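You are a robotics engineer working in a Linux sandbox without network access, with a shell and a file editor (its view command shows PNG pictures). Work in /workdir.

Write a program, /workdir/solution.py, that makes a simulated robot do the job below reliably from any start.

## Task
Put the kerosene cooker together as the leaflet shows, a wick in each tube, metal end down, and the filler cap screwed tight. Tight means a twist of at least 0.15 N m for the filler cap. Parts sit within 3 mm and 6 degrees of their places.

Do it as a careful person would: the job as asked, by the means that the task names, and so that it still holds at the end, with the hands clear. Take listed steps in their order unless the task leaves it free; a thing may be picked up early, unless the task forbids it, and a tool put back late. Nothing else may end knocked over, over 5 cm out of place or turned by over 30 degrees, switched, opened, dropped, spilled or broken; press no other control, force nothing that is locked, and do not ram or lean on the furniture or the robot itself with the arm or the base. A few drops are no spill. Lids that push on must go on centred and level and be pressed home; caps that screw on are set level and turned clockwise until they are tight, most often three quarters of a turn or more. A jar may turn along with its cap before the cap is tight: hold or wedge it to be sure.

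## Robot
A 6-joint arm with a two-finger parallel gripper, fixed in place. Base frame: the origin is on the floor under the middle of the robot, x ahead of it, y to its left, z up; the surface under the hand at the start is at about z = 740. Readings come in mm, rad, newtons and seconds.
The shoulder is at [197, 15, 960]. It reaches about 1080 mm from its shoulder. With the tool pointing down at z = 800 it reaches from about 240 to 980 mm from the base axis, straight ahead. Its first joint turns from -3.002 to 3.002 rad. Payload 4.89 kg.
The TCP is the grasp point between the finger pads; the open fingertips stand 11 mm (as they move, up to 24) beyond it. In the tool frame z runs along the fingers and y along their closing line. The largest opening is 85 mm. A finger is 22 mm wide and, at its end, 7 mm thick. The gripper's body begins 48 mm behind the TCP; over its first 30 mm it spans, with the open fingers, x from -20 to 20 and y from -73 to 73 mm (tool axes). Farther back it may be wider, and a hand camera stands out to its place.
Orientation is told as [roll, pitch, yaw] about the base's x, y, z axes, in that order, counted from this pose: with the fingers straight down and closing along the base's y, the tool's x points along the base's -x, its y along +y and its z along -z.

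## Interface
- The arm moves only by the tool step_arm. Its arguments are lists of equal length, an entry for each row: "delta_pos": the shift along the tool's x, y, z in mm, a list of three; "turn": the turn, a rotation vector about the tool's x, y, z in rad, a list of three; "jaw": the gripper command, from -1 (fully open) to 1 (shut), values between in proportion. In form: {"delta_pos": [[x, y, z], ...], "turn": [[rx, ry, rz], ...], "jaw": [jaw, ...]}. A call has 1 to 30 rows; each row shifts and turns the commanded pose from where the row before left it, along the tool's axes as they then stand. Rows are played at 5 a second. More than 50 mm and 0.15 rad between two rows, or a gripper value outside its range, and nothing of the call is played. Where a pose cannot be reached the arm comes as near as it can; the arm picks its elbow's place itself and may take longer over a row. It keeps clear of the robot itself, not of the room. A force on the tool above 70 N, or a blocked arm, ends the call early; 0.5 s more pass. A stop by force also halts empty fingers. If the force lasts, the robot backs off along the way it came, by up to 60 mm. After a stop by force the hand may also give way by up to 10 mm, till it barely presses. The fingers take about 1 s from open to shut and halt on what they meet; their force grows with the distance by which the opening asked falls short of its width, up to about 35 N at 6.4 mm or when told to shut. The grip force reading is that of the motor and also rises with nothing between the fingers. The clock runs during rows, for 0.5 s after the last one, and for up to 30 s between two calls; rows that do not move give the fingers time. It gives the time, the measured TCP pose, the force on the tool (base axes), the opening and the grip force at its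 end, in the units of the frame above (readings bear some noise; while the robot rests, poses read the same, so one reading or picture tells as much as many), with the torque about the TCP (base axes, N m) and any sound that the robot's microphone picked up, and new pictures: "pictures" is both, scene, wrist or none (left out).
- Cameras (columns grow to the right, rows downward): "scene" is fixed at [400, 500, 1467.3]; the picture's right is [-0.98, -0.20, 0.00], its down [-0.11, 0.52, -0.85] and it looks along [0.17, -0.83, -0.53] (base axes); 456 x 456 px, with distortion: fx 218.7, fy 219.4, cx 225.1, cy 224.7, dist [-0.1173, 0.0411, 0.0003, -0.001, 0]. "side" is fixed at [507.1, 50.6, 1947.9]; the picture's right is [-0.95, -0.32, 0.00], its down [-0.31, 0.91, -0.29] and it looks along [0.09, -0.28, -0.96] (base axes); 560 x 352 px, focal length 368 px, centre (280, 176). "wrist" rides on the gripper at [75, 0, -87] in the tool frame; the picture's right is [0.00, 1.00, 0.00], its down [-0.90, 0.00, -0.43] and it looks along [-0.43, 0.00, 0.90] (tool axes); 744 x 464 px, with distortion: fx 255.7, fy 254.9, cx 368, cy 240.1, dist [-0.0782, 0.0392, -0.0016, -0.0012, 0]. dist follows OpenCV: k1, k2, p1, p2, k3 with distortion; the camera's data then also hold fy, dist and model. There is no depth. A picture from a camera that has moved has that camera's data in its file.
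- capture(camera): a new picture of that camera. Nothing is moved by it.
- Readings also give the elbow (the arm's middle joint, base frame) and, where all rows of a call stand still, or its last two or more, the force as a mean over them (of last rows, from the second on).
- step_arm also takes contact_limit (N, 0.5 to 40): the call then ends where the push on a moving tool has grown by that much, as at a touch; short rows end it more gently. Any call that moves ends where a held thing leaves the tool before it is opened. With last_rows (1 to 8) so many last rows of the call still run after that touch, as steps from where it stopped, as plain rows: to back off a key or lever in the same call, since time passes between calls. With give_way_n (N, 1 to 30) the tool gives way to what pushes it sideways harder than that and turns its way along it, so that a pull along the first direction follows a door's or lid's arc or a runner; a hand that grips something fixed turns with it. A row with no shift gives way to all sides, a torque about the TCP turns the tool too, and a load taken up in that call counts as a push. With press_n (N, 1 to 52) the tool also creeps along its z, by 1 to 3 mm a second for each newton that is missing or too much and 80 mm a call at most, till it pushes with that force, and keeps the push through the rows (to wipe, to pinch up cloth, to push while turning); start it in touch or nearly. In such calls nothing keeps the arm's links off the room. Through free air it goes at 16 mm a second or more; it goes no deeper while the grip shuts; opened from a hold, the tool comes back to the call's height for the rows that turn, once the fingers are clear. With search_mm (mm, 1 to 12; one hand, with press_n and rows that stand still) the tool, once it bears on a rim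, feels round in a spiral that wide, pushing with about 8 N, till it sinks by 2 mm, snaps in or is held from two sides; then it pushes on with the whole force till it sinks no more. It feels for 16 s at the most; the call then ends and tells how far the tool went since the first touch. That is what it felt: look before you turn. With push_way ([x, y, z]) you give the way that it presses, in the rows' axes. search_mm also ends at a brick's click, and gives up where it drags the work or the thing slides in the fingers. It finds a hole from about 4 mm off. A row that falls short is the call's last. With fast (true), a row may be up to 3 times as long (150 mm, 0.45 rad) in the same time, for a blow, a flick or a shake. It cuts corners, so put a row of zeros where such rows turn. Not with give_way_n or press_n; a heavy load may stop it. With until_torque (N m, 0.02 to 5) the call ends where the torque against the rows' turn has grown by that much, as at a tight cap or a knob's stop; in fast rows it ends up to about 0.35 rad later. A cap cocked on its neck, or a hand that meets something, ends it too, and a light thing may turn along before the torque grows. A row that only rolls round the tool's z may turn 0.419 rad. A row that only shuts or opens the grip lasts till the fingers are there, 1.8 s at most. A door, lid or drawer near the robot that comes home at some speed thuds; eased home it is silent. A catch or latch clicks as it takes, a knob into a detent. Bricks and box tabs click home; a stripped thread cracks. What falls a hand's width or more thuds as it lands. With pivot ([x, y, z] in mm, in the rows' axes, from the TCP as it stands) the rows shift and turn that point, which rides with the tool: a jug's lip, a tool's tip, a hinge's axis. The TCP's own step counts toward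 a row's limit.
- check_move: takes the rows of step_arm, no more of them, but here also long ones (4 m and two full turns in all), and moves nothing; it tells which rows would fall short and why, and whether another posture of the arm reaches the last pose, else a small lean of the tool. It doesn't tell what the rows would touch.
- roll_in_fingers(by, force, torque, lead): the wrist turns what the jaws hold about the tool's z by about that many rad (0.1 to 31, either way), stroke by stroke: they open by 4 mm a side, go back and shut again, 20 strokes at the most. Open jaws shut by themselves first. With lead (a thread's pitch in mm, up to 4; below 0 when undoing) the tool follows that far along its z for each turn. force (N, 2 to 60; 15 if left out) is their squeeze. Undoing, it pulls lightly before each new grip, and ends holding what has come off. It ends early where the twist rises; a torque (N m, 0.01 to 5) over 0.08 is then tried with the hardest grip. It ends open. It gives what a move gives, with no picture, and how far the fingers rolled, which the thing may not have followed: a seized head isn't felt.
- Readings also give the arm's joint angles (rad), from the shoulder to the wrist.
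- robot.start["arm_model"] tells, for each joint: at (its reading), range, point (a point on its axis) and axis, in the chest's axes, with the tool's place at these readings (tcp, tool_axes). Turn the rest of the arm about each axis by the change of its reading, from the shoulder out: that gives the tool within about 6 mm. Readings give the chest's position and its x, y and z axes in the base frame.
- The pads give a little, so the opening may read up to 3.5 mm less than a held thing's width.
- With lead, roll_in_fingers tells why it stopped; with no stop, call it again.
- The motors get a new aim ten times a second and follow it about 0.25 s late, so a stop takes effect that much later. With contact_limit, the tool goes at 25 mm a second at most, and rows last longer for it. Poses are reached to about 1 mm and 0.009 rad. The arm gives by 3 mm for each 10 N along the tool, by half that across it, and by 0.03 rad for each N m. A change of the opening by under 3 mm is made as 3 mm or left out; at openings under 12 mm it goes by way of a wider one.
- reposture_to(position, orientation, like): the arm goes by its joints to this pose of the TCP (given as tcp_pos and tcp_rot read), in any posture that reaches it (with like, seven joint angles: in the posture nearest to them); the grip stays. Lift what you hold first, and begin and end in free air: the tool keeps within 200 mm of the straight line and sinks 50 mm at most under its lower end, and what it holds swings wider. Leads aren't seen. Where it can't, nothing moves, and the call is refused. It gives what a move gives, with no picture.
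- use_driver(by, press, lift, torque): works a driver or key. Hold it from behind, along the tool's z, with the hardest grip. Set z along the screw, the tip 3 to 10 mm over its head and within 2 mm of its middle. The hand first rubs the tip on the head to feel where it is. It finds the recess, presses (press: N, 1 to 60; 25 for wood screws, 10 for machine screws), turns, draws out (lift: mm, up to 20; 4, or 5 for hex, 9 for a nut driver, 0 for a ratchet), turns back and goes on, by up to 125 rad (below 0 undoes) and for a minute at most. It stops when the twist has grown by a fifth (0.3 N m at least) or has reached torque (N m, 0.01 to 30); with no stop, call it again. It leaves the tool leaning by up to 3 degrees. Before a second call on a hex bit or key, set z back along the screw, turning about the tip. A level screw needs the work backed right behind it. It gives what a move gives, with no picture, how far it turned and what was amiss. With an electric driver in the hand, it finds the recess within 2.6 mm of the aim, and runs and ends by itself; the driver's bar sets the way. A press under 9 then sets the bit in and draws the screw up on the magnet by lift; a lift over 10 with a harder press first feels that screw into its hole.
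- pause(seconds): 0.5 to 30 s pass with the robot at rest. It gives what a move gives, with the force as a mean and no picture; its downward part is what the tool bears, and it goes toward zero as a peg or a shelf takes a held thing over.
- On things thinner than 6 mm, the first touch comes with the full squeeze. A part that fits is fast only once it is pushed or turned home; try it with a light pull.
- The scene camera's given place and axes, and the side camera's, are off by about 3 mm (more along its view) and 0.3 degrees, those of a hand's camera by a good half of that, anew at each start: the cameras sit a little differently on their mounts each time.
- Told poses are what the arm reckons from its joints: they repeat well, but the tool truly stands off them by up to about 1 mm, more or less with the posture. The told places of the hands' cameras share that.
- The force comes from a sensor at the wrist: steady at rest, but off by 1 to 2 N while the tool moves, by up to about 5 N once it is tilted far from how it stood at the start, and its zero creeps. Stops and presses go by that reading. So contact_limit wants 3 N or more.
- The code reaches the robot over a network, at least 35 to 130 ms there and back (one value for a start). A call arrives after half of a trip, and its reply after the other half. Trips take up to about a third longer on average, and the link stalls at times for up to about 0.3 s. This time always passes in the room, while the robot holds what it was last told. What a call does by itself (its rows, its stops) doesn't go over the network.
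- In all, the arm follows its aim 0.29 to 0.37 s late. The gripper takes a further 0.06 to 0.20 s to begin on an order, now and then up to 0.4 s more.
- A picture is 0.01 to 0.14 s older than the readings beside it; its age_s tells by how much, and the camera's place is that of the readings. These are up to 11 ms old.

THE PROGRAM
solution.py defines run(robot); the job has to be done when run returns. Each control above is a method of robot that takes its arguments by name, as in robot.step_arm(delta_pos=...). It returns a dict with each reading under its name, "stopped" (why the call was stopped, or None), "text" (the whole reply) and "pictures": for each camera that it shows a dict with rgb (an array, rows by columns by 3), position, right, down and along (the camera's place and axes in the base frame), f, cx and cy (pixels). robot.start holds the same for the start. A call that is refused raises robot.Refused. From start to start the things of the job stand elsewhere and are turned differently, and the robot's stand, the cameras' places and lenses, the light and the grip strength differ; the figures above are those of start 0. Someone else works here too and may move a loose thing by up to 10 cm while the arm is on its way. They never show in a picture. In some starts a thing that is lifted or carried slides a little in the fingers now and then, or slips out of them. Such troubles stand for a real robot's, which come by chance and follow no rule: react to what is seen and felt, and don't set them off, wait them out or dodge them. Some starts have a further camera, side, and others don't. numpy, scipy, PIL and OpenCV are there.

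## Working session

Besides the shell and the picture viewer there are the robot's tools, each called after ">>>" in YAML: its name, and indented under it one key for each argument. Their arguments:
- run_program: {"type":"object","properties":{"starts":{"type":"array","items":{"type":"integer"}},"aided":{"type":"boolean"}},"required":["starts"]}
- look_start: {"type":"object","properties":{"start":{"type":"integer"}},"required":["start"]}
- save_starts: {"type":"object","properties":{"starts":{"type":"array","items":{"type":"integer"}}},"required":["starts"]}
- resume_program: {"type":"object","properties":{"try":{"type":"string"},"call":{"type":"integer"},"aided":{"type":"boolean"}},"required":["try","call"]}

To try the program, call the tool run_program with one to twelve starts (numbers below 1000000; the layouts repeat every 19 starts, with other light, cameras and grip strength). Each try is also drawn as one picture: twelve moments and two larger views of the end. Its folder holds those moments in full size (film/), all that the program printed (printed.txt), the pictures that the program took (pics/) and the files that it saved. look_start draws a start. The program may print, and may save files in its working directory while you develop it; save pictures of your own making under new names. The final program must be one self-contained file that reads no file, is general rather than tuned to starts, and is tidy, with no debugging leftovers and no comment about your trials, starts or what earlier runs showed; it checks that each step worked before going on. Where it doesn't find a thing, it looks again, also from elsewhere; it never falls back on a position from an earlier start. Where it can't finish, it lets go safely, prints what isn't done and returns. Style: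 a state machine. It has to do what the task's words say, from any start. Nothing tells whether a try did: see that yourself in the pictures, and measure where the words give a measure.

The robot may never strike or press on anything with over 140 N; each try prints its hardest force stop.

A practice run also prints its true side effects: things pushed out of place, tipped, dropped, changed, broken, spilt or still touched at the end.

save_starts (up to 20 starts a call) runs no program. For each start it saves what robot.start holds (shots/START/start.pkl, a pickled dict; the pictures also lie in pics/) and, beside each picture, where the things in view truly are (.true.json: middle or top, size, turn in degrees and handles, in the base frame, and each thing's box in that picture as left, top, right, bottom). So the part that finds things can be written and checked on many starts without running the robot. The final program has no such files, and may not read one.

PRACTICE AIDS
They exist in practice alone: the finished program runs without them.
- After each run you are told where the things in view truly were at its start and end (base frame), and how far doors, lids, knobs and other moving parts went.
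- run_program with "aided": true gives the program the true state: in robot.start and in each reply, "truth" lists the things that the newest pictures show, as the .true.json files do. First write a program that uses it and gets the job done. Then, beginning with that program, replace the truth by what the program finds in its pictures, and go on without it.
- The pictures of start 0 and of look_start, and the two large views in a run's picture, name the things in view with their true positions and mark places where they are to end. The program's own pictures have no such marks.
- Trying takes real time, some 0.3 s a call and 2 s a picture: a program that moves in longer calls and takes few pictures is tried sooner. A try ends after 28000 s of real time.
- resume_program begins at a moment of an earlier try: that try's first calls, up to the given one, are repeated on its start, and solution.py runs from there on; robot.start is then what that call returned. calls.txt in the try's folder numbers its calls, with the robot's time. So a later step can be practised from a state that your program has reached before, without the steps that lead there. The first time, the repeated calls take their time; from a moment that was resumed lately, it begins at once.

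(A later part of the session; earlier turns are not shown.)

```bash
cd /workdir; cat src/c_vision.py src/d_parts.py
```

```text
# ---------------------------------------------------------------- fitting outlines to pictures

# How the colour changes across an edge, going outward; ANY takes a change of any kind.
ANY = np.zeros(3)
LIGHTER = np.full(3, 1 / 3)
REDDER = np.array([0.8, -0.8, 0.0])
YELLOWER = np.array([0.5, 0.5, -1.0])


class View:
    """A picture, its camera, and the hand as it stood in it."""

    def __init__(self, picture, mount, tool, opening):
        self.rgb = np.asarray(picture["rgb"], np.float32)
        axes = np.array([picture["right"], picture["down"], picture["along"]], float).T
        self.told = Pose(picture["position"], turn(turn_vector(axes)))
        self.camera = self.told * mount
        self.focal = np.array([picture["f"], picture.get("fy", picture["f"])])
        self.centre = np.array([picture["cx"], picture["cy"]])
        self.lens = np.array(picture.get("dist", np.zeros(5)), float)
        self.tool, self.opening = tool, opening
        self._smoothed = {}

    def pixel(self, q):
        """Where points given in the camera's frame appear."""
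        depth = np.maximum(q[..., 2], 1.0)
        x, y = np.clip(q[..., 0] / depth, -3, 3), np.clip(q[..., 1] / depth, -3, 3)
        k1, k2, p1, p2, k3 = self.lens
        r2 = x * x + y * y
        gain = 1 + r2 * (k1 + r2 * (k2 + r2 * k3))
        return np.stack([x * gain + 2 * p1 * x * y + p2 * (r2 + 2 * x * x),
                         y * gain + 2 * p2 * x * y + p1 * (r2 + 2 * y * y)], -1) * self.focal + self.centre

    def project(self, points):
        return self.pixel(self.camera.local(points))

    def sees(self, points, blockers=()):
        """Whether points are in the picture and hidden neither by the hand nor by blockers."""
        uv = self.project(points)
        size = np.array(self.rgb.shape[1::-1])
        clear = np.all((uv > 4) & (uv < size - 5), axis=-1)
        boxes = [(low - 1, high + 1) for low, high in hand_boxes(self.opening)]
        clear &= ~in_boxes(self.tool.local(self.camera.p), self.tool.local(points), boxes)
        for thing in blockers:
            clear &= ~in_drums(thing.pose.local(self.camera.p), thing.pose.local(points), thing.kind.drums)
        return clear

    def free_pixels(self):
        """1 where the picture shows something else than the hand, 0 elsewhere."""
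        free = np.pad(np.ones(np.subtract(self.rgb.shape[:2], 8), np.uint8), 4)
        for low, high in hand_boxes(self.opening)[:-1]:
            cloud = np.stack(np.meshgrid(*np.linspace(low - 2, high + 2, 4).T), -1).reshape(-1, 3)
            uv = np.clip(self.project(self.tool.at(cloud)), -2000, 2000).astype(np.int32)
            cv2.fillConvexPoly(free, cv2.convexHull(uv), 0)
        return free

    def colours(self, uv, blur=0.6):
        if blur not in self._smoothed:
            self._smoothed[blur] = cv2.GaussianBlur(self.rgb, (0, 0), blur)
        flat = uv.reshape(-1, 2).astype(np.float32)
        grid = np.pad(flat, ((0, -len(flat) % 512), (0, 0))).reshape(-1, 512, 2)
        values = cv2.remap(self._smoothed[blur], grid, None, cv2.INTER_LINEAR,
                           borderMode=cv2.BORDER_REPLICATE)
        return values.reshape(-1, 3)[:len(flat)].reshape(uv.shape[:-1] + (3,))


class Sketch:
    """Collects the edges of a part that show from one eye point, in the part's frame."""

    def __init__(self, eye):
        self.eye = eye
        self.pieces = []

    def add(self, points, along, outward, tint, side=0):
        """side 1 keeps the edges of faces turned to the eye, -1 those of faces turned away."""
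        rows = np.stack(np.broadcast_arrays(points, along, outward, tint), axis=1)
        facing = ((self.eye - rows[:, 0]) * rows[:, 2]).sum(1)
        self.pieces.append(rows[side * facing >= 0])

    def rim(self, radius, z, tint, side=0, at=(0, 0, 0), count=18):
        angles = np.linspace(0, 2 * np.pi, int(np.clip(radius * 2.5, count, 120)), endpoint=False)
        out = heading(angles)
        self.add(np.add(at, z * Z) + radius * out, heading(angles + np.pi / 2), out, tint, side)

    def flanks(self, radius, bottom, top, tint, at=(0, 0, 0)):
        distance = apart(self.eye, at)
        if distance > radius + 12:
            heights = np.linspace(bottom, top, int(max(3, (top - bottom) / 3)))[:, None] * Z
            for sign in (-1, 1):
                out = heading(bearing(self.eye - at) + sign * np.arccos(radius / distance))
                self.add(heights + at + radius * out, Z, out, tint)

    def cylinder(self, radius, bottom, top, tint):
        """The silhouette of a cylinder about the axis, from whatever side."""
        self.flanks(radius, bottom + 1, top - 1, tint)
        angles = np.linspace(0, 2 * np.pi, int(np.clip(radius * 2.5, 18, 120)), endpoint=False)
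        out = heading(angles)
        for z, end in ((bottom, -Z), (top, Z)):
            sight = self.eye - z * Z - radius * out
            edge = (sight * out).sum(1) * (sight @ end) < 0
            self.add(z * Z + radius * out[edge], heading(angles[edge] + np.pi / 2), out[edge] + end, tint)

    def line(self, start, end, outward, tint, side=0):
        count = int(max(3, np.linalg.norm(end - start) / 2.5))
        self.add(np.linspace(start, end, count), unit(end - start), outward, tint, side)


class Edges:
    """The visible edge points of a thing at a pose, as one view shows them."""

    def __init__(self, view, thing, pose, blockers=()):
        rows = thing.edges(pose, view.camera.p)
        rows = rows[view.sees(pose.at(rows[:, 0]), blockers)]
        self.view, self.local, self.tint = view, rows[:, 0], rows[:, 3]
        self.points = pose.at(self.local)
        self.uv = view.project(self.points)
        along, outward = (view.project(pose.at(self.local + 0.1 * rows[:, k])) - self.uv for k in (1, 2))
        self.along = unit(along + 1e-12)
        self.normal = self.along[:, ::-1] * [1, -1]
        self.normal *= np.where((outward * self.normal).sum(1) < 0, -1, 1)[:, None]

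    def contrast(self, change):
        """Colour changes (..., point, rgb) weighed by what each edge should show."""
        return np.where(self.tint.any(axis=1), (change * self.tint).sum(-1),
                        np.linalg.norm(change, axis=-1) / 1.7)

    def search(self, reach):
        """Offset (pixels, along the normal) and weight of the best edge near each point."""
        steps = np.arange(-reach - 1, reach + 1.01, 0.5)
        uv = self.uv + steps[:, None, None] * self.normal
        profile = sum(self.view.colours(uv + k * self.along) for k in (-0.8, 0, 0.8)) / 3
        slope, places = self.contrast(profile[2:] - profile[:-2]), steps[1:-1]
        peak = (slope[1:-1] >= slope[:-2]) & (slope[1:-1] >= slope[2:])
        nearness = np.exp(-0.5 * (places[1:-1, None] / reach) ** 2)
        best = np.argmax(peak * slope[1:-1] * nearness, axis=0)
        index = np.arange(len(best))
        a, b, c = (slope[best + k, index] for k in range(3))
        offset = places[best + 1] + 0.25 * np.clip((a - c) / np.minimum(a - 2 * b + c, -1e-6), -2, 2)
        return offset, peak[best, index] * np.clip((b - 2) / 8, 0, 1)

    def slopes(self):
        """Change of each point's offset with its place in the camera's frame."""
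        q = self.view.camera.local(self.points)
        return q, np.stack([((self.view.pixel(q + 0.01 * e) - self.uv) * self.normal).sum(1) / 0.01
                            for e in (X, Y, Z)], axis=1)


def scan(views, thing, pose, changes, blockers=(), blur=1.0):
    """Edge evidence, from 0 to 1, for a thing at pose shifted by each of changes."""
    total, count = np.zeros(len(changes)), 0
    for view in views:
        edges = Edges(view, thing, pose, blockers)
        if len(edges.uv):
            uv = view.project(edges.points + changes[:, None])
            across = edges.normal * max(1.0, blur)
            contrast = edges.contrast(view.colours(uv + across, blur) - view.colours(uv - across, blur))
            total += (contrast / (np.abs(contrast) + 12)).sum(1)
            count += len(edges.uv)
    return total / max(count, 8)


def shifts(radius, step, a=X, b=Y):
    line = np.arange(-(radius // step), radius // step + 1) * step
    i, j = (g.ravel() for g in np.meshgrid(line, line))
    keep = np.hypot(i, j) <= radius + 1e-6
    return i[keep, None] * a + j[keep, None] * b


class Fit:
    """Fits a thing's pose, and if asked the camera's mount, to the edges in some views.

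    slack is how far the pose may be off, as shifts along and turns about the axes of
    the frame about (the thing's own if left out).
    """

    def __init__(self, views, thing, pose, slack, blockers=(), reaches=(4, 3, 2, 1.5),
                 about=None, mount=None, mount_slack=(0,) * 6):
        about = about or pose
        self.pose, self.mount, self.quality, self.count = pose, mount, 0.0, 0
        self.spread = np.array(slack, float)
        prior = 1 / np.maximum(np.concatenate([slack, mount_slack]), 1e-6) ** 2
        change = np.zeros(12)
        for reach in reaches:
            rows, offsets, weights = [], [], []
            for view in views:
                edges = Edges(view, thing, self.pose, blockers)
                if len(edges.uv):
                    q, by_camera = edges.slopes()
                    by_part = by_camera @ view.camera.R.T @ about.R
                    rows.append(np.hstack([by_part, np.cross(about.local(edges.points), by_part),
                                           -by_camera, -np.cross(q, by_camera)]))
                    offset, weight = edges.search(reach)
                    offsets.append(offset)
                    weights.append(weight)
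            if not rows:
                return
            rows, offsets, weights = np.vstack(rows), np.concatenate(offsets), np.concatenate(weights)
            step = np.zeros(12)
            for _ in range(6):
                trust = weights / (1 + ((offsets - rows @ step) / (0.35 * reach)) ** 2)
                normal = (rows.T * trust) @ rows + np.diag(prior)
                step = np.linalg.solve(normal, (rows.T * trust) @ offsets - prior * change)
            change += step
            moved = about * Pose(change[:3], turn(change[3:6])) * about.inv() * pose
            self.pose = Pose(moved.p, turn(turn_vector(moved.R)))
            if mount is not None:
                self.mount = mount * Pose(change[6:9], turn(change[9:]))
                for view in views:
                    view.camera = view.told * self.mount
        self.count = len(weights)
        agreeing = weights * (np.abs(offsets - rows @ step) < 0.9)
        self.quality = agreeing.sum() / max(self.count, 20 * len(views))
        self.spread = np.sqrt(np.diag(np.linalg.inv(normal)))[:6]


# ---------------------------------------------------------------- the parts

TABLE = 740.0
TUBES = [36 * heading(np.radians(30 + 60 * k)) + 96 * Z for k in range(6)]
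SOCKETS = [100 * heading(np.radians(60 + 120 * k)) + 75 * Z for k in range(3)]
NECK = np.array([98.0, 0.0, 100.0])
RING_HOLES = [100 * heading(np.radians(60 + 120 * k)) for k in range(3)]
ROUND = 36
SIDE = np.pi / 2


def tank_outline(sketch):
    sketch.rim(121.5, 48.5, -REDDER, side=-1)
    sketch.rim(66, 95, REDDER)
    sketch.rim(10.2, 0, LIGHTER, at=NECK)
    sketch.rim(13.5, 0, ANY, side=-1, at=NECK)
    for socket in SOCKETS:
        sketch.rim(6.9, 0, X, at=socket)
    for tube in TUBES:
        sketch.rim(8, 0.5, -YELLOWER, at=tube)
        sketch.rim(5.55, -0.3, Y, at=tube)


def strainer_outline(sketch):
    sketch.rim(12.8, 29, ANY, side=-1)
    sketch.rim(12.9, 27.2, -YELLOWER, side=1)
    sketch.rim(7.9, 29, ANY)


def cap_outline(sketch):
    sketch.rim(16.4, 17, -YELLOWER, side=-1)
    sketch.rim(16.1, 17, ANY, side=1)
    sketch.rim(16.9, 0.3, -YELLOWER, side=1)
    sketch.flanks(17.1, 2, 14, -YELLOWER)


def wick_outline(sketch):
    sketch.rim(4.9, 62, -Z, side=-1)
    sketch.rim(4.9, 62, ANY, side=1)
    sketch.rim(4.9, 12.5, -LIGHTER, side=1)
    sketch.flanks(4.8, 14, 60, ANY)


def inner_outline(sketch):
    sketch.rim(28, 80.2, ANY, side=-1)
    sketch.rim(28, 78.7, ANY, side=1)


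def outer_outline(sketch):
    sketch.rim(48.9, 80, ANY)
    sketch.rim(46.6, 80, LIGHTER)
    sketch.rim(46.6, 0.3, ANY, side=-1)
    sketch.flanks(49, 4, 70, ANY)


def shield_outline(sketch):
    sketch.rim(63.8, 89.7, ANY)
    sketch.rim(61.6, 90, ANY, side=1)
    sketch.rim(64, 0, ANY, side=1)
    sketch.rim(61.4, 0.5, ANY, side=-1)


def leg_outline(sketch):
    sketch.rim(6.8, 142.3, ANY)
    sketch.rim(6.5, 142, ANY, side=1, count=50)
    sketch.rim(11.9, 19.5, ANY)
    sketch.flanks(6.5, 32, 138, ANY)


def ring_outline(sketch):
    sketch.rim(68, 3, REDDER, side=1)
    sketch.rim(68, 1, REDDER, side=-1)
    sketch.rim(117.2, 18, -REDDER, side=-1)
    sketch.rim(117.2, 0, -REDDER, side=1)
    for hole in RING_HOLES:
        sketch.rim(5, 3, REDDER, at=hole)


def grate_outline(sketch):
    for radius, tint, top_side in ((67, X, -1), (60, ANY, 1)):
        sketch.rim(radius, 10.6, tint, side=top_side)
        sketch.rim(radius, 0, tint, side=-top_side)
    for k in range(4):
        along, across = heading(k * np.pi / 2), heading((k + 1) * np.pi / 2)
        for z, side in ((28, -1), (11.5, 1)):
            for sign in (-1, 1):
                face = z * Z + sign * 3.5 * across
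                sketch.line(face + 28 * along, face + 54 * along, sign * across, X, side)
                sketch.line(face + 72 * along, face + 85 * along, sign * across, X, side)
            for sign, radius in ((-1, 25.5), (1, 87.7)):
                end = z * Z + radius * along
                sketch.line(end - 2 * across, end + 2 * across, sign * along, X, side)


def block_outline(length, width, height):
    def outline(sketch):
        for out, along, reach, span in ((X, Y, length, width), (Y, X, width, length)):
            for sign in (-1, 1):
                for z, side in ((height, -1), (0, 1)):
                    middle = sign * reach / 2 * out + z * Z
                    sketch.line(middle - (span / 2 - 2) * along, middle + (span / 2 - 2) * along,
                                sign * out, -YELLOWER, side)
    return outline


def silhouette(*cylinders, mouth=0.0):
    """The outline of a part that lies on its side or head; mouth is the bore of an open underside."""
    def outline(sketch):
        for cylinder in cylinders:
            sketch.cylinder(*cylinder)
        if mouth and sketch.eye[2] < -0.3 * apart(sketch.eye, Z):
            sketch.rim(mouth, 0, LIGHTER)
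    return outline


@dataclass(eq=False)
class Kind:
    """What is known of a kind of part: its looks and bulk, how to hold it, where it goes."""
    name: str
    outline: object
    drums: list
    turns: int = ROUND          # the turns about its axis in which it looks the same
    likeness: float = 0.16      # the least evidence on which a search takes something for it
    sway: float = 0.0           # how far it may lean where it stands
    tumbles: tuple = ()         # the tilts at which it can come to rest after a fall
    tumbled_outline: object = None
    holds: tuple = ()           # (place of the fingertips, yaw of the tool) in its frame
    leans: tuple = (0.0,)       # leans of the tool with which it may be held
    width: float = 0.0          # between the fingers
    opening: float = 0.0        # to take it
    release: float = 0.0        # to let it go
    seats: tuple = ()           # its places in the tank's frame
    entry: float = 0.0          # from this height over its seat on, it may touch something
    guided: float = 0.0         # from this height down, it can only slide home

    @property
    def height(self):
        return max(d[3] for d in self.drums)

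    @property
    def radius(self):
        return max(np.linalg.norm(d[0]) + d[1] for d in self.drums)

    @property
    def oblong(self):
        return self.turns == 2

    def resting(self, tilt, place, yaw):
        """Its pose on the table with its middle over a place and its axis tilted toward a bearing."""
        R = turn(Z * yaw) @ turn(Y * tilt)
        p = place - self.height / 2 * R[:, 2]
        return Pose([*p[:2], TABLE - (self.points() @ R[2]).min()], R)

    def grips(self):
        """Pairs of lean and tool pose in the part's frame."""
        for tips, yaw in self.holds:
            for lean in self.leans:
                axes = pointing(yaw, lean)
                yield lean, Pose(tips - axes[:, 2] * tip_reach(self.width), axes)

    def points(self):
        """Points on its surface."""
        return np.vstack([np.append(at, z) + radius * heading(np.linspace(0, 6.28, int(radius / 3) + 4))
                          for at, radius, bottom, top, _ in self.drums
                          for z in np.linspace(bottom, top, int((top - bottom) / 25) + 2)])


def either_wall(radius, z):
    return tuple(((0, side * radius, z), 0.0) for side in (-1, 1))


TANK = Kind("tank", tank_outline,
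            [drum(121.5, 0, 48), drum(100, 48, 58), drum(66, 89, 95), drum(26, 95, 103),
             drum(46, 95, 103, 43), drum(61, 95, 103, 58), drum(13.5, 50, 99.5, at=NECK)]
            + [drum(10, 50, 74.5, at=socket) for socket in SOCKETS], turns=1, likeness=0.04)
STRAINER = Kind("strainer", strainer_outline, [drum(9, 0, 27), drum(13, 27, 29)], tumbles=(1.48, np.pi),
                tumbled_outline=silhouette((9.7, 0, 27, -YELLOWER), (12.9, 26.5, 29, -YELLOWER)),
                holds=(((0, 0, 23), 0.0),), leans=(0.0, 0.3), width=24.4, opening=42, release=36,
                seats=(Pose(NECK - 26 * Z),), entry=26, guided=15)
CAP = Kind("filler cap", cap_outline, [drum(17.2, 0, 16.5)], tumbles=(SIDE, np.pi),
           tumbled_outline=silhouette((17.1, 0, 16.8, -YELLOWER), mouth=14.2),
           holds=(((0, 0, 5), 0.0),), leans=(0.0, 0.3), width=34.8, opening=52, release=44,
           seats=(Pose(NECK - 5 * Z),), entry=8, guided=4)
WICK = Kind("wick", wick_outline, [drum(5, 0, 62)], sway=0.02, tumbles=(SIDE,),
            tumbled_outline=silhouette((4.8, 0, 12.5, X), (4.9, 12.5, 62, -Z)),
            holds=(((0, 0, 51), 0.0),), leans=(0.0, 0.2, 0.4, -0.2), width=10, opening=24, release=18,
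            seats=tuple(Pose(tube - 41 * Z) for tube in TUBES), entry=41, guided=24)
INNER = Kind("inner sleeve", inner_outline, [drum(28, 0, 80.2)], tumbles=(SIDE, np.pi),
             tumbled_outline=silhouette((28, 0, 80.2, YELLOWER), mouth=25.8),
             holds=(((0, 0, 58), 0.0),), leans=(0.0, 0.3), width=56, opening=76, release=68,
             seats=(Pose(95 * Z),), entry=22, guided=4)
OUTER = Kind("outer sleeve", outer_outline, [drum(49, 0, 80, 46.5)], tumbles=(SIDE,),
             tumbled_outline=silhouette((49, 0, 80, YELLOWER)),
             holds=either_wall(47.8, 51), leans=(0.0, 0.3), width=2.5, opening=24, release=9,
             seats=(Pose(95 * Z),), entry=84, guided=4.5)
SHIELD = Kind("heat shield", shield_outline, [drum(64, 0, 90, 61.5)], tumbles=(SIDE,),
              tumbled_outline=silhouette((64, 0, 90, YELLOWER)),
              holds=either_wall(62.8, 68), leans=(0.0, 0.3), width=2.5, opening=24, release=9,
              seats=(Pose(95 * Z),), entry=84, guided=4.5)
LEG = Kind("leg", leg_outline, [drum(6.5, 0, 142), drum(11.7, 18, 19.5), drum(4, 142, 156)], sway=0.02,
           tumbles=(1.61,), tumbled_outline=silhouette((6.5, 0, 18, ANY), (11.8, 18, 21, LIGHTER),
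                                                       (6.5, 21, 142, LIGHTER), (4, 142, 150, ANY)),
           holds=(((0, 0, 108), 0.0),), leans=(0.0, 0.25, 0.5, 0.75), width=13, opening=30, release=24,
           seats=tuple(Pose(socket - 18 * Z) for socket in SOCKETS), entry=18, guided=9)
RING = Kind("top ring", ring_outline, [drum(117.2, 0, 3, 68), drum(117.2, 3, 18, 113)], turns=3, likeness=0.07,
            holds=tuple((92.6 * heading(a) + Z, a + side * np.pi / 2)
                        for a in np.radians([-40, -20, 0, 20, 40]) for side in (-1, 1)),
            width=49.5, opening=60, release=59, seats=(Pose(200 * Z),), entry=15, guided=5)
GRATE = Kind("grate", grate_outline,
             [drum(67, 0, 10.6, 60)] + [drum(3.5, 11, 28, at=r * heading(k * np.pi / 2))
                                        for k in range(4) for r in range(29, 86, 7)], turns=4, likeness=0.05,
             holds=(((36, 0, 10), 0.0), ((36, 0, 10), np.pi)), leans=(0.0, 0.3),
             width=7, opening=26, release=20, seats=(upright(197 * Z, np.pi / 4),), entry=6, guided=3)
WICK_HOLDER = Kind("wick holder", block_outline(200, 45, 26),
                   [drum(22.5, 0, 26, at=(x, 0)) for x in np.linspace(-77, 77, 8)], turns=2, likeness=0.12)
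LEG_HOLDER = Kind("leg holder", block_outline(130, 50, 28),
                  [drum(25, 0, 28, at=(x, 0)) for x in np.linspace(-40, 40, 5)], turns=2, likeness=0.12)
STORES = {WICK_HOLDER: (WICK, [Pose((34 * (k - 2.5), 0, 6)) for k in range(6)]),
          LEG_HOLDER: (LEG, [Pose((45 * (k - 1), 0, 10)) for k in range(3)])}
PLAINEST_FIRST = [TANK, RING, WICK_HOLDER, LEG_HOLDER, SHIELD, GRATE, OUTER, INNER, CAP, STRAINER]
LEAFLET_ORDER = [STRAINER, CAP] + [WICK] * 6 + [INNER, OUTER, SHIELD] + [LEG] * 3 + [RING, GRATE]


class Thing:
    """A part, holder or the tank where it is thought to be, with the parts that it carries."""

    def __init__(self, kind, pose=None):
        self.kind, self.pose = kind, pose or Pose()
        self.base, self.seat, self.riders = None, None, []

    def place(self, pose):
        self.pose = pose
        for rider in self.riders:
            rider.pose = pose * rider.seat

    def put_on(self, base, seat):
        self.base, self.seat, self.pose = base, seat, base.pose * seat
        base.riders.append(self)

    def take_off(self):
        if self.base:
            self.base.riders.remove(self)
        self.base = self.seat = None

    @property
    def middle(self):
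        return self.pose.at(self.kind.height / 2 * Z)

    def edges(self, pose, eye):
        """Rows of (point, along, outward, tint), in its own frame, of the edges that show at a pose."""
        members = [(self.kind, Pose())] + [(rider.kind, rider.seat) for rider in self.riders]
        eye, pieces = pose.local(eye), []
        for kind, seat in members:
            sketch = Sketch(seat.local(eye))
            (pose.tumbled and kind.tumbled_outline or kind.outline)(sketch)
            rows = np.concatenate(sketch.pieces)
            rows[:, :3] = rows[:, :3] @ seat.R.T
            rows[:, 0] += seat.p
            pieces.append(rows)
        rows = np.concatenate(pieces)
        for kind, seat in members:
            rows = rows[~in_drums(seat.local(eye), seat.local(rows[:, 0]), kind.drums)]
        return rows
```

```bash
cd /workdir; cat src/e_bench.py src/f_search.py
```

```text
# ---------------------------------------------------------------- the bench and moves over it

WRIST_RADIUS = 55.0
AWKWARD = 100.0     # the cost of a grip from which the wrist may brush a leg
HOOK_PLAY = 8.0


def spun(pose, kind):
    """The poses in which a part looks the same as in this one."""
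    return [pose * upright(np.zeros(3), 2 * np.pi * k / kind.turns) for k in range(kind.turns)]


def hover_over(kind, grip):
    """How far the hand stands over its grip while it looks at the part."""
    return kind.height + 20 - grip.at(tip_reach(kind.width) * Z)[2]


class Bench:
    """Where everything stands, and the choice of grips and ways that keep clear of it."""

    def __init__(self, arm):
        self.arm, self.things, self.tank = arm, [], None

    def others(self, thing):
        return [t for t in self.things if t is not thing and t.base is not thing]

    def loose(self, kind):
        return [t for t in self.things if t.kind is kind and t.base is not self.tank]

    def top(self, things):
        return max([t.pose.p[2] + t.kind.height for t in things] + [TABLE])

    def hover(self, part, seat):
        """The height over its seat at which a part is clear of all that the tank carries."""
        top = self.top([self.tank] + self.tank.riders)
        return max(part.kind.entry + 14, top + 10 - self.tank.pose.at(seat.p)[2])

    def gaps(self, tools, cloud, without):
        """For each tool pose, the distance of the cloud and the wrist from each thing."""
        points = np.array([tool.at(cloud) for tool in tools])
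        wrists = np.array([self.arm.posture(tool)[2] for tool in tools])
        gaps = [points[..., 2].min(1) - TABLE + 12]
        for thing in self.others(without):
            near = apart(points, thing.pose.p) < thing.kind.radius + 45 + 160 * thing.pose.tilt
            hand = np.full(near.shape, 45.0)
            hand[near] = from_drums(thing.pose.local(points[near]), thing.kind.drums)
            wrist = from_drums(thing.pose.local(wrists), thing.kind.drums) - WRIST_RADIUS
            gaps.append(np.minimum(hand.min(1), wrist.min(1)))
        return np.array(gaps).T

    def costs(self, tools, part, held, opening, least_rise):
        """How awkward each tool pose is, and the way up from it with the part in hand."""
        costs, hand = np.full(len(tools), np.inf), hand_points(opening)
        able = [k for k, tool in enumerate(tools)
                if self.arm.reaches(tool) and self.arm.reaches(tool.shifted(least_rise * Z))]
        if able:
            load = np.vstack([hand, held.at(part.kind.points())])
            gaps = self.gaps([tools[k] for k in able], hand, part)
            gaps = np.minimum(gaps, self.gaps([tools[k].shifted(least_rise * Z) for k in able], hand, part))
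            ways = [self.way_up(tools[k], self.safe_height(tools[k], load, part)) for k in able]
            for share in (0.15, 0.4, 0.7):
                poses = [low.shifted(share * (top.p - low.p)) for low, top in ways]
                gaps = np.minimum(gaps, self.gaps(poses, load, part))
            rolls = np.array([self.arm.posture(tools[k])[1] for k in able])
            costs[able] = (np.maximum(20 - gaps, 0) ** 2).sum(1) + 6 * rolls ** 2
        return costs

    def seat_costs(self, part, seats, held):
        """How awkward it is to set a held part into each of these seats (tank frame)."""
        kind = part.kind
        tools = [self.tank.pose * seat * held.inv() for seat in seats]
        costs = self.costs(tools, part, held, kind.release, kind.entry + 14)
        if kind is LEG:
            mouth = self.tank.pose.at(seats[0].p + (kind.entry + 1) * Z) + 12 * heading(np.arange(6.0))
            for k, tool in enumerate(tools):
                eye = tool.at(CAMERA_IN_TOOL) + kind.entry * Z
                costs[k] += 100 * any(in_drums(t.pose.local(eye), t.pose.local(mouth), t.kind.drums).any()
                                      for t in self.others(part))
        return costs

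    def choose_grip(self, part, seat):
        """The grip that best suits both places, as (cost, the part's pose for it, grip).

        Where there is none, the pose only tells whether the part itself is within reach.
        """
        kind, best = part.kind, (np.inf, None, None)
        poses, seats = spun(part.pose, kind), spun(seat, kind)
        for lean, grip in kind.grips():
            if 100 * abs(lean) < best[0]:
                take = self.costs([pose * grip for pose in poses], part, grip.inv(), kind.opening,
                                  hover_over(kind, grip))
                cost = 100 * abs(lean) + take.min() + self.seat_costs(part, seats, grip.inv()).min()
                if cost < best[0] or (best[1] is None and take.min() < np.inf):
                    best = cost, poses[take.argmin()], grip
        return best

    def over_neck(self):
        """The upright tool that turns the cap, with its last joint wound back; None if out of reach."""
        place = self.tank.pose * CAP.seats[0].shifted(1.5 * Z)
        tools = [pose * next(CAP.grips())[1] for pose in spun(place, CAP)]
        tool = min(tools, key=lambda t: abs(self.arm.posture(t)[1] + 2.7))
        return tool if self.arm.reaches(tool.shifted(25 * Z)) else None

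    def handy(self, thing):
        """Whether the tank, or the top ring once the legs are in, stands well within reach."""
        if thing is self.tank:
            return apart(thing.pose.p, self.arm.hub) < self.arm.length + self.arm.wrist_link - 125
        later = Bench(self.arm)
        later.tank = self.tank
        later.things = ([t for t in self.others(thing) if t.kind is not LEG]
                        + [Thing(LEG, self.tank.pose * seat) for seat in LEG.seats])
        return later.choose_grip(thing, RING.seats[0])[0] < AWKWARD

    def pulls(self, thing):
        """Shifts toward the robot, shortest first, that keep a thing among the others but clear of them."""
        inward = bearing(self.arm.hub - thing.pose.p)
        points = np.vstack([t.pose.at(t.kind.points()) for t in self.others(thing)])
        known = cv2.convexHull(np.vstack([points, thing.pose.at(thing.kind.points())])[:, :2].astype(np.float32))
        for length in (25, 45, 70, 100, 130):
            for aside in (0, 0.3, -0.3, 0.6, -0.6, 0.9, -0.9, 1.2, -1.2):
                pull = length * heading(inward + aside)
                gaps = [apart(points, thing.pose.p + k * pull).min() - thing.kind.radius for k in (0, 0.5, 1)]
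                inside = cv2.pointPolygonTest(known, tuple((thing.pose.p + pull)[:2]), True)
                if min(gaps[1:]) > min(gaps[0] - 1, 12) and inside > 30:
                    yield pull

    def hooks(self, thing, pull):
        """Tool poses and openings with one finger behind the ring's rim, or both round a socket of the tank."""
        if thing is self.tank:
            tips = max(thing.pose.at(SOCKETS), key=lambda p: p @ pull) - 10 * Z
            for lean in (0, 0.25, 0.5):
                axes = pointing(bearing(thing.pose.p - tips), lean)
                yield Pose(tips - axes[:, 2] * tip_reach(20), axes), 40
        else:
            for opening, side in product((FULL_OPENING, 55, 28), (-1, 1)):
                tips = thing.pose.p + (113 - HOOK_PLAY + opening / 2) * unit(pull) + 10 * Z
                yield Pose(tips + tip_reach(opening) * Z, pointing(bearing(pull) + side * np.pi / 2)), opening

    def way_to_draw(self, thing):
        """The shortest pull that makes a thing handy, with the tool's pose and opening; or None."""
        start = thing.pose
        for pull in self.pulls(thing):
            hooks = [(tool, opening) for tool, opening in self.hooks(thing, pull)
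                     if self.arm.reaches(tool.shifted(20 * Z))
                     and self.gaps([tool, tool.shifted(pull)], hand_points(opening), thing).min() > 4]
            thing.place(start.shifted(0.8 * pull))
            helps = hooks and self.handy(thing)
            thing.place(start)
            if helps:
                return (pull, *hooks[0])
        return None

    def safe_height(self, tool, cloud, without):
        """The tool's height at which the cloud passes over everything."""
        return self.top(self.others(without)) + 25 - (cloud @ tool.R.T)[:, 2].min()

    def within_reach(self, tool):
        """The tool pose, drawn in toward the robot as far as the arm's length demands."""
        inward = -heading(bearing(tool.p - self.arm.hub))
        for _ in range(30):
            excess = self.arm.posture(tool)[0] - (self.arm.length - 9)
            if excess <= 0:
                break
            tool = tool.shifted((excess + 1) * inward)
        return tool

    def way_up(self, tool, z):
        """Two waypoints from a tool pose to the height z: straight up, then inward if need be."""
        low, top = tool, Pose([*tool.p[:2], max(z, tool.p[2])], tool.R)
        if self.arm.reaches(top, roll_spare=0):
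            return top, top
        for rise in (64, 64, 64, 32, 16, 8, 4):
            if self.arm.reaches(low.shifted(rise * Z), roll_spare=0):
                low = low.shifted(rise * Z)
        return low, self.within_reach(top)


# ---------------------------------------------------------------- searching the table

CELL = 2.0


class Chart:
    """The edges that several views show, laid out on level planes over a patch of table."""

    def __init__(self, views, low, high):
        self.views = views
        self.free = [view.free_pixels() for view in views]
        axes = [a + CELL * np.arange(np.ceil((b - a) / CELL / 8) * 8) for a, b in zip(low[:2], high)]
        self.cells = np.stack(np.meshgrid(*axes, [TABLE]), -1)[:, :, 0]

    def _slopes(self, z):
        """For each view, the colour's slope in each cell, as x + iy, and the view's weight there."""
        size = self.cells.shape[1::-1]
        knots = cv2.resize(self.cells, (size[0] // 4, size[1] // 4)) + z * Z
        for view, free in zip(self.views, self.free):
            uv = cv2.resize(view.project(knots).astype(np.float32), size)
            steep = unit(view.camera.p - knots)[..., 2].astype(np.float32)
            weight = cv2.resize(steep ** 4, size) * cv2.remap(free, uv, None, cv2.INTER_NEAREST)
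            left, top, width, height = cv2.boundingRect(np.uint8(weight > 0.02))
            if width:
                patch = np.s_[top:top + height, left:left + width]
                rgb = cv2.GaussianBlur(view.colours(uv[patch]), (0, 0), 0.8)
                dx, dy = (cv2.Sobel(rgb, -1, k, 1 - k, scale=0.25) for k in (1, 0))
                yield patch, dx + 1j * dy, weight[patch]

    def _fields(self, keys):
        """Edge strength and direction for each (height, tint); for ANY the angle is doubled."""
        fields = {key: np.zeros(self.cells.shape[:2], np.complex64) for key in keys}
        for z in {z for z, _ in fields}:
            tints = [tint for height, tint in fields if height == z]
            weights = np.full(self.cells.shape[:2], 0.4, np.float32)
            for patch, slope, weight in self._slopes(z):
                weights[patch] += weight
                for tint in tints:
                    if any(tint):
                        tinted = slope @ np.float32(tint)
                        edge = tinted / (np.abs(tinted) + 8)
                    else:
                        edge = (slope ** 2).sum(-1) / ((np.abs(slope) ** 2).sum(-1) + 200)
                    fields[z, tint][patch] += weight * edge
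            for tint in tints:
                fields[z, tint] /= weights
        return fields

    def _evidence(self, thing, tilt, yaws):
        """For each yaw, a map of how well the edges agree with the thing resting in each cell."""
        rest = thing.kind.resting(tilt, np.zeros(3), 0.0).shifted(-TABLE * Z)
        rows = thing.edges(rest, 1e5 * Z)
        rows[:, :3] = rows[:, :3] @ rest.R.T
        rows[:, 0] += rest.p
        rows = rows[np.abs(rows[:, 1, 2]) < 0.7]
        points, along, out = (rows[:, k, 0] + 1j * rows[:, k, 1] for k in range(3))
        normals = 1j * along / np.abs(along) * np.sign((out / along).imag)
        keys = [(3 * round(row[0, 2] / 3), tuple(row[3])) for row in rows]
        fields = self._fields(keys)
        for yaw in yaws:
            places, outward = points * np.exp(1j * yaw), normals * np.exp(1j * yaw)
            half = int(np.abs(places).max() / CELL) + 2
            i, j = (np.round(part / CELL).astype(int) + half for part in (places.imag, places.real))
            total = 0
            for (z, tint), field in fields.items():
                these = np.array([key == (z, tint) for key in keys])
                kernel = np.zeros((2 * half + 1,) * 2, np.complex64)
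                np.add.at(kernel, (i[these], j[these]), outward[these] ** (1 if any(tint) else 2))
                for part in (np.real, np.imag):
                    total += cv2.filter2D(part(field).copy(), -1, part(kernel).copy(),
                                          borderType=cv2.BORDER_CONSTANT)
            yield yaw, total / len(rows)

    def candidates(self, thing, tilt, others, count=2):
        """The likeliest poses of a thing in the room that the others leave."""
        kind, yaws = thing.kind, [0.0]
        if kind.oblong or 0 < tilt < np.pi:
            yaws = np.arange(0, np.pi * (1 if kind.oblong else 2), 0.09 if kind.oblong else 9 / max(kind.height, 36))
        best, best_yaw = np.full(self.cells.shape[:2], -1.0), np.zeros(self.cells.shape[:2])
        for yaw, evidence in self._evidence(thing, tilt, yaws):
            best_yaw[evidence > best] = yaw
            best = np.maximum(best, evidence)
        footing = min(kind.drums[0][1], kind.height / 2) if tilt else kind.drums[0][1]
        for other in others:
            for at, radius, bottom, _, _ in other.kind.drums:
                if bottom == 0:
                    best[apart(self.cells, other.pose.at([*at, 0])) < radius + max(footing - 8, 0)] = -1
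        for _ in range(count):
            peak = np.unravel_index(best.argmax(), best.shape)
            yield best[peak], kind.resting(tilt, self.cells[peak], best_yaw[peak])
            best[apart(self.cells, self.cells[peak]) < 20] = -1

    def find(self, thing, others, tilts=(0.0,)):
        """The thing's pose, or None if nothing on the patch looks enough like it."""
        fits = [(evidence, self._refine(thing, pose, others))
                for tilt in tilts for evidence, pose in self.candidates(thing, tilt, others)]
        self.fits = fits
        evidence, fit = max(fits, key=lambda pair: pair[0] * pair[1].quality)
        return fit.pose if evidence * fit.quality > thing.kind.likeness else None

    def _refine(self, thing, pose, others):
        kind = thing.kind
        middle = pose.at(kind.height / 2 * Z)
        views = sorted(self.views, key=lambda v: apart(v.camera.p, middle) + 400 * ~v.sees(middle))[:4]
        if kind.turns < ROUND and not kind.oblong:
            poses = [upright(pose.p, yaw) for yaw in np.arange(0, 2 * np.pi / kind.turns, 0.05)]
            pose = max(poses, key=lambda p: scan(views[:3], thing, p, shifts(2, 2)).max())
        return fit_on_table(views, thing, pose, others, shifts(5, 1))


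def fit_on_table(views, thing, pose, others, changes, sway=0.0):
    """Fits a thing that rests near a pose, shifted by one of changes and perhaps turned a little."""
    kind = thing.kind
    pose = pose.shifted(changes[scan(views, thing, pose, changes, others).argmax()])
    turns = kind.turns < ROUND or abs(pose.R[2, 2]) < 0.5
    about = Pose(pose.at(kind.height / 2 * Z)) if pose.tumbled else pose
    return Fit(views, thing, pose, (3, 3, 0, sway, sway, 0.05 * turns), others, (3, 2, 1.5), about)
```

```bash
cd /workdir; sed -n 1,290p src/g_job.py
```

```text
# ---------------------------------------------------------------- the job

SWEEPS = [[(540, b, 0) for b in (-65, -40, -15, 10)] + [(800, b, 0) for b in (10, -10, -30, -50)],
          [(760, b, 1.2) for b in (-80, -55, -30, -5, 20, 45)]
          + [(450, b, -1.2) for b in (45, 10, -25, -60, -95)]]
SWEEP_HEIGHT = 330.0
IN_HAND_SLACK = (2.0, 0.5, 0.6, 0.04, 0.015, 0.02)
SLIDES_ACROSS = np.array([(x, y, 0) for x in np.arange(-12, 12.1, 0.5) for y in np.arange(-2, 2.1, 0.8)])
SLIDES_ALONG = np.array([(x, y, z) for x in (-1, 0, 1) for y in np.arange(-2, 2.1, 0.8)
                         for z in np.arange(-13, 13.1, 0.5) if abs(z) > 3.9])
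NUDGES = [(0, 0), (0, 0), (0, 0), (3, 0), (-3, 0), (0, 2), (0, -2)]
CAP_PITCH, CAP_TORQUE, CAP_SINKS = 2.3, 0.35, 4.5
MOST_SETBACKS = 16


class Job:
    """The state machine: each state is a method that returns the next one."""

    def __init__(self, robot):
        self.arm = Arm(robot)
        self.bench = Bench(self.arm)
        self.mount = Pose()             # the camera's true place in the frame of its told one
        self.views, self.sweeps = [], 0
        self.to_do = list(LEAFLET_ORDER)
        self.part = self.seat = None    # the part in hand or next, and its place on the tank
        self.grip = self.held = None    # the tool in the part's frame; the part in the tool's
        self.taken_from, self.tight = None, False
        self.wanted = None              # what a search is for
        self.stuck = []                 # what there is no way to draw nearer
        self.setbacks = self.misses = 0
        self.trouble = None

    def run(self):
        state = self.survey
        while state:
            try:
                state = state()
            except self.arm.robot.Refused as refusal:
                state = self.setback(f"a move was refused ({refusal})", self.resume)

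    # -- moving and looking

    def look(self):
        if self.held:
            self.part.pose = self.arm.pose * self.held
        return View(self.arm.picture(), self.mount, self.arm.pose, self.arm.width)

    def travel(self, goal):
        """Goes over everything to goal and feels its way down; False if it was stopped."""
        arm, bench = self.arm, self.bench
        cloud, load = hand_points(max(arm.width, arm.opening)), self.part if self.held else None
        if self.held:
            cloud = np.vstack([cloud, self.held.at(self.part.kind.points())])
        z = max(bench.safe_height(pose, cloud, load) for pose in (arm.aim, goal))
        low, top = bench.way_up(goal, z)
        pace = 25 if load and load.kind is RING else 40
        if top.p[2] < goal.p[2] + 2:
            return arm.move(*bench.way_up(arm.aim, z), goal, step=pace, rest=2)
        return (arm.move(*bench.way_up(arm.aim, z), top, step=pace)
                and arm.move(low, goal, step=12, rest=2, contact_limit=10))

    def look_from(self, place, height, yaw):
        lean = -np.arcsin(self.grip.R[2, 0]) if self.held else 0.0
        goal = Pose([*place[:2], TABLE + height], pointing(yaw, lean))
        if self.held:
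            cloud = self.held.at(self.part.kind.points())
            goal.p[2] = max(goal.p[2], self.bench.safe_height(goal, cloud, self.part))
        self.travel(self.bench.within_reach(goal))
        return self.look()

    def look_around(self, place):
        return [self.look_from(place, 300, self.arm.outward(place) + roll) for roll in (-1.3, 0, 1.3)]

    def sweep(self, stations):
        return [self.look_from(self.arm.hub + radius * heading(np.radians(degrees)), SWEEP_HEIGHT,
                               np.radians(degrees) + roll) for radius, degrees, roll in stations]

    def chart(self, views, places, margin):
        return Chart(views, np.min(places, 0) - margin, np.max(places, 0) + margin)

    def lost_hold(self):
        return self.held is not None and self.arm.width < self.part.kind.width * 0.4

    def setback(self, trouble, state):
        """Goes on with state after something went wrong, unless too much has."""
        self.log("!! " + trouble)
        self.trouble, self.setbacks = trouble, self.setbacks + 1
        return state if self.setbacks <= MOST_SETBACKS else self.give_up

    def out_of_reach(self, thing):
        self.wanted = thing
        slides = thing.kind in (RING, TANK) and thing not in self.stuck
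        return self.setback(f"the {thing.kind.name} is out of reach", self.draw_in if slides else self.give_up)

    def tank_moved(self):
        self.wanted = self.bench.tank
        return self.setback("the tank was not where it was seen", self.search)

    def interrupted(self):
        """The state after a move that did not come to its end."""
        if self.lost_hold():
            return self.setback(f"the {self.part.kind.name} slipped out", self.recover)
        self.wanted = self.bench.tank
        return self.setback("the hand met something", self.search)

    def resume(self):
        """The state to go on with after a search."""
        if self.held:
            return self.interrupted() if self.lost_hold() else self.carry
        if self.part and self.part.base is self.bench.tank:
            return self.check
        return self.choose if self.bench.tank else self.survey

    # -- taking stock

    def survey(self):
        """Sweeps over the table, a new way each time, and finds the tank."""
        if self.sweeps == len(SWEEPS):
            return self.give_up
        if not self.views:
            self.arm.move(*self.bench.way_up(self.arm.aim, TABLE + SWEEP_HEIGHT))
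        self.views += self.sweep(SWEEPS[self.sweeps])
        self.sweeps += 1
        if self.bench.tank:
            return self.take_stock
        pose = self.chart(self.views, [v.tool.p for v in self.views], 350).find(Thing(TANK), [])
        if not pose:
            return self.setback("the tank was not found", self.survey)
        self.bench.tank = Thing(TANK, pose)
        self.bench.things.append(self.bench.tank)
        return self.calibrate

    def calibrate(self):
        """Measures the tank, and how the camera sits on its mount, from five sides."""
        tank, middle = self.bench.tank, self.arm.outward(self.bench.tank.pose.p)
        views = [self.look_from(tank.pose.p, height, middle + roll)
                 for height, roll in ((270, 1.57), (270, -1.57), (200, -1.7), (200, 0), (200, 1.7))]
        changes = shifts(6, 1)
        pose = tank.pose.shifted(changes[scan(views, tank, tank.pose, changes).argmax()])
        fit = Fit(views, tank, pose, (5, 5, 0, 0.002, 0.002, 0.05), (), (6, 4, 3, 2, 1.5, 1.5),
                  mount=self.mount, mount_slack=(3, 3, 3, 0.004, 0.004, 0.004))
        self.log("calibrate", fit=fit, thing=tank)
        if min(Fit([view], tank, fit.pose, (0.3,) * 3 + (0,) * 3, (), (1.5,)).quality for view in views) < 0.25:
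            pose = self.chart(self.look_around(tank.pose.p), [tank.pose.p], 260).find(tank, [])
            tank.place(pose or tank.pose)
            return self.setback("the tank was not where it was seen", self.calibrate)
        self.mount = fit.mount
        tank.place(upright(fit.pose.p, fit.pose.yaw))
        for view in self.views:
            view.camera = view.told * self.mount
        return self.take_stock

    def take_stock(self):
        """Finds the parts and holders in the pictures of the sweeps."""
        bench = self.bench
        chart = self.chart(self.views, [v.tool.p for v in self.views], 350)
        missing = []
        for kind in [k for k in PLAINEST_FIRST if all(t.kind is not k for t in bench.things)]:
            thing = Thing(kind)
            stored, places = STORES.get(kind, (None, []))
            for place in places:
                Thing(stored).put_on(thing, place)
            pose = chart.find(thing, bench.things)
            if pose:
                thing.place(pose)
                bench.things += [thing] + thing.riders
                self.log("found " + kind.name, at=pose.p)
            else:
                missing.append(kind.name)
        if missing:
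            return self.setback(f"the {' and the '.join(missing)} could not be found", self.survey)
        self.views, self.setbacks = [], 0
        return self.choose

    # -- taking a part

    def choose(self):
        """Picks the next part, its seat and a grip that suits both."""
        if not self.to_do:
            return self.finish
        kind, bench, hub = self.to_do[0], self.bench, self.arm.hub
        taken = [t.seat.p for t in bench.tank.riders if t.kind is kind]
        free = [s for s in kind.seats if all(apart(s.p, p) > 10 for p in taken)]
        self.seat = max(free, key=lambda s: apart(bench.tank.pose.at(s.p), hub))
        self.part = min(bench.loose(kind), key=lambda t: (t.base is not None, apart(t.pose.p, hub)))
        if kind is RING or (kind is LEG and not taken):
            ring = bench.loose(RING)[0]
            if ring not in self.stuck and not bench.handy(ring):
                return self.out_of_reach(ring)
        cost, pose, self.grip = bench.choose_grip(self.part, self.seat)
        if np.isinf(cost) or (kind is CAP and not bench.over_neck()):
            return self.out_of_reach(bench.tank if pose else self.part)
        self.part.pose = pose
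        self.log("choose " + kind.name, cost=cost, lean=np.arccos(-self.grip.R[2, 2]), roll=self.arm.posture(self.part.pose * self.grip)[1])
        return self.approach

    def approach(self):
        kind = self.part.kind
        self.arm.opening = kind.opening
        if self.travel((self.part.pose * self.grip).shifted(hover_over(kind, self.grip) * Z)):
            return self.locate
        return self.interrupted()

    def locate(self):
        """Measures the part from right above it."""
        part, kind, view = self.part, self.part.kind, self.look()
        changes, others = shifts(7, 0.7), self.bench.others(part)
        pose = part.pose.shifted(changes[scan([view], part, part.pose, changes, others).argmax()])
        slack = (3, 3, 0, kind.sway, kind.sway, 0.05 * (kind.turns < ROUND))
        fit = Fit([view], part, pose, slack, others, (3, 2, 1.5))
        self.log("locate", fit=fit, thing=part)
        if fit.quality < 0.35:
            self.wanted = part.base or part
            return self.setback(f"the {kind.name} was not where it was seen", self.search)
        part.pose = fit.pose
        return self.grasp

    def grasp(self):
        arm, part, kind = self.arm, self.part, self.part.kind
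        goal = part.pose * self.grip
        over = Pose([*goal.p[:2], arm.aim.p[2]], goal.R)
        arm.move(over)
        arm.settle(over, tip_reach(kind.width) * Z)
        arm.feel(goal.p - over.p, 5)
        self.log("down", err=arm.pose.p - goal.p)
        if kind is RING:
            # Only its thin floor is there for the inner finger, so the tips go on the table.
            arm.feel(-9 * Z, 3, step=1)
            self.log("table")
            arm.move(arm.aim.shifted(Z))
            arm.grip(kind.width - 8)
        if arm.pose.p[2] < goal.p[2] + 5 and arm.width > kind.width - 4:
            arm.grip(0)
        self.log("shut")
        if not max(kind.width - 4, 1) < arm.width < kind.width + 4:
            arm.grip(kind.opening)
            arm.move(over)
            self.wanted = part.base or part
            return self.setback(f"the fingers missed the {kind.name}", self.search)
        self.held = arm.pose.inv() * part.pose
        self.held.p[1] = self.grip.inv().p[1]
        self.taken_from, self.misses = part.pose, 0
        part.take_off()
        return self.carry if arm.move(arm.aim.shifted(24 * Z), step=8) else self.interrupted()

    # -- setting it in

    def over_seat(self, height):
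        """The tool's pose with the held part that high over its seat."""
        return (self.bench.tank.pose * self.seat).shifted(height * Z) * self.held.inv()

    def off_seat(self):
        """Where the held part is, seen from its seat."""
        return (self.bench.tank.pose * self.seat).inv() * self.arm.pose * self.held

    def carry(self):
        arm, bench, kind = self.arm, self.bench, self.part.kind
        seats = spun(self.seat, kind)
        costs = bench.seat_costs(self.part, seats, self.held)
        if np.isinf(costs.min()) or (kind is CAP and not bench.over_neck()):
            return self.setback(f"the {kind.name} cannot be set in with this grip", self.put_back)
        self.seat = seats[np.argmin(costs)]
        low = self.over_seat(kind.entry + 14)
        goal = bench.way_up(low, self.over_seat(bench.hover(self.part, self.seat)).p[2])[0]
        self.log("carry", cost=min(costs), roll=arm.posture(goal)[1])
        return self.aim if self.travel(goal) and not self.lost_hold() else self.interrupted()

    def measure_hold(self, view):
        """Finds how the part sits in the fingers; it is left as it was if it hardly shows."""
        part, tool, others = self.part, self.arm.pose, self.bench.others(self.part)
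        pads = tool * Pose((tip_reach(part.kind.width) - 6) * Z)
        reaches = (5, 3, 2, 1.5) if part.kind in (OUTER, SHIELD) else (3, 2, 1.5)

        starts = [np.zeros(3)]
        # On wicks and legs a slide along the fingers only shows by touch.
        for slides in [SLIDES_ACROSS] + [SLIDES_ALONG] * (part.kind not in (WICK, LEG)):
            evidence = scan([view], part, part.pose, slides @ tool.R.T, others)
            for _ in range(3):
                starts.append(slides[evidence.argmax()])
                evidence[np.linalg.norm(slides - starts[-1], axis=1) < 3] = -1

        def merit(fit):
            slide = np.abs((fit.pose.p - part.pose.p) @ tool.R)
            return fit.quality - 0.06 * (slide[0] > 3) - 0.1 * (slide[2] > 3)

        fit = max((Fit([view], part, part.pose.shifted(tool.R @ start), IN_HAND_SLACK, others, reaches, pads)
                   for start in starts), key=merit)
        self.log("in hand", fit=fit, thing=part, frame=tool)
        if fit.quality > 0.3 and fit.spread[0] < 1.2:
            part.pose, self.held = fit.pose, tool.inv() * fit.pose
```

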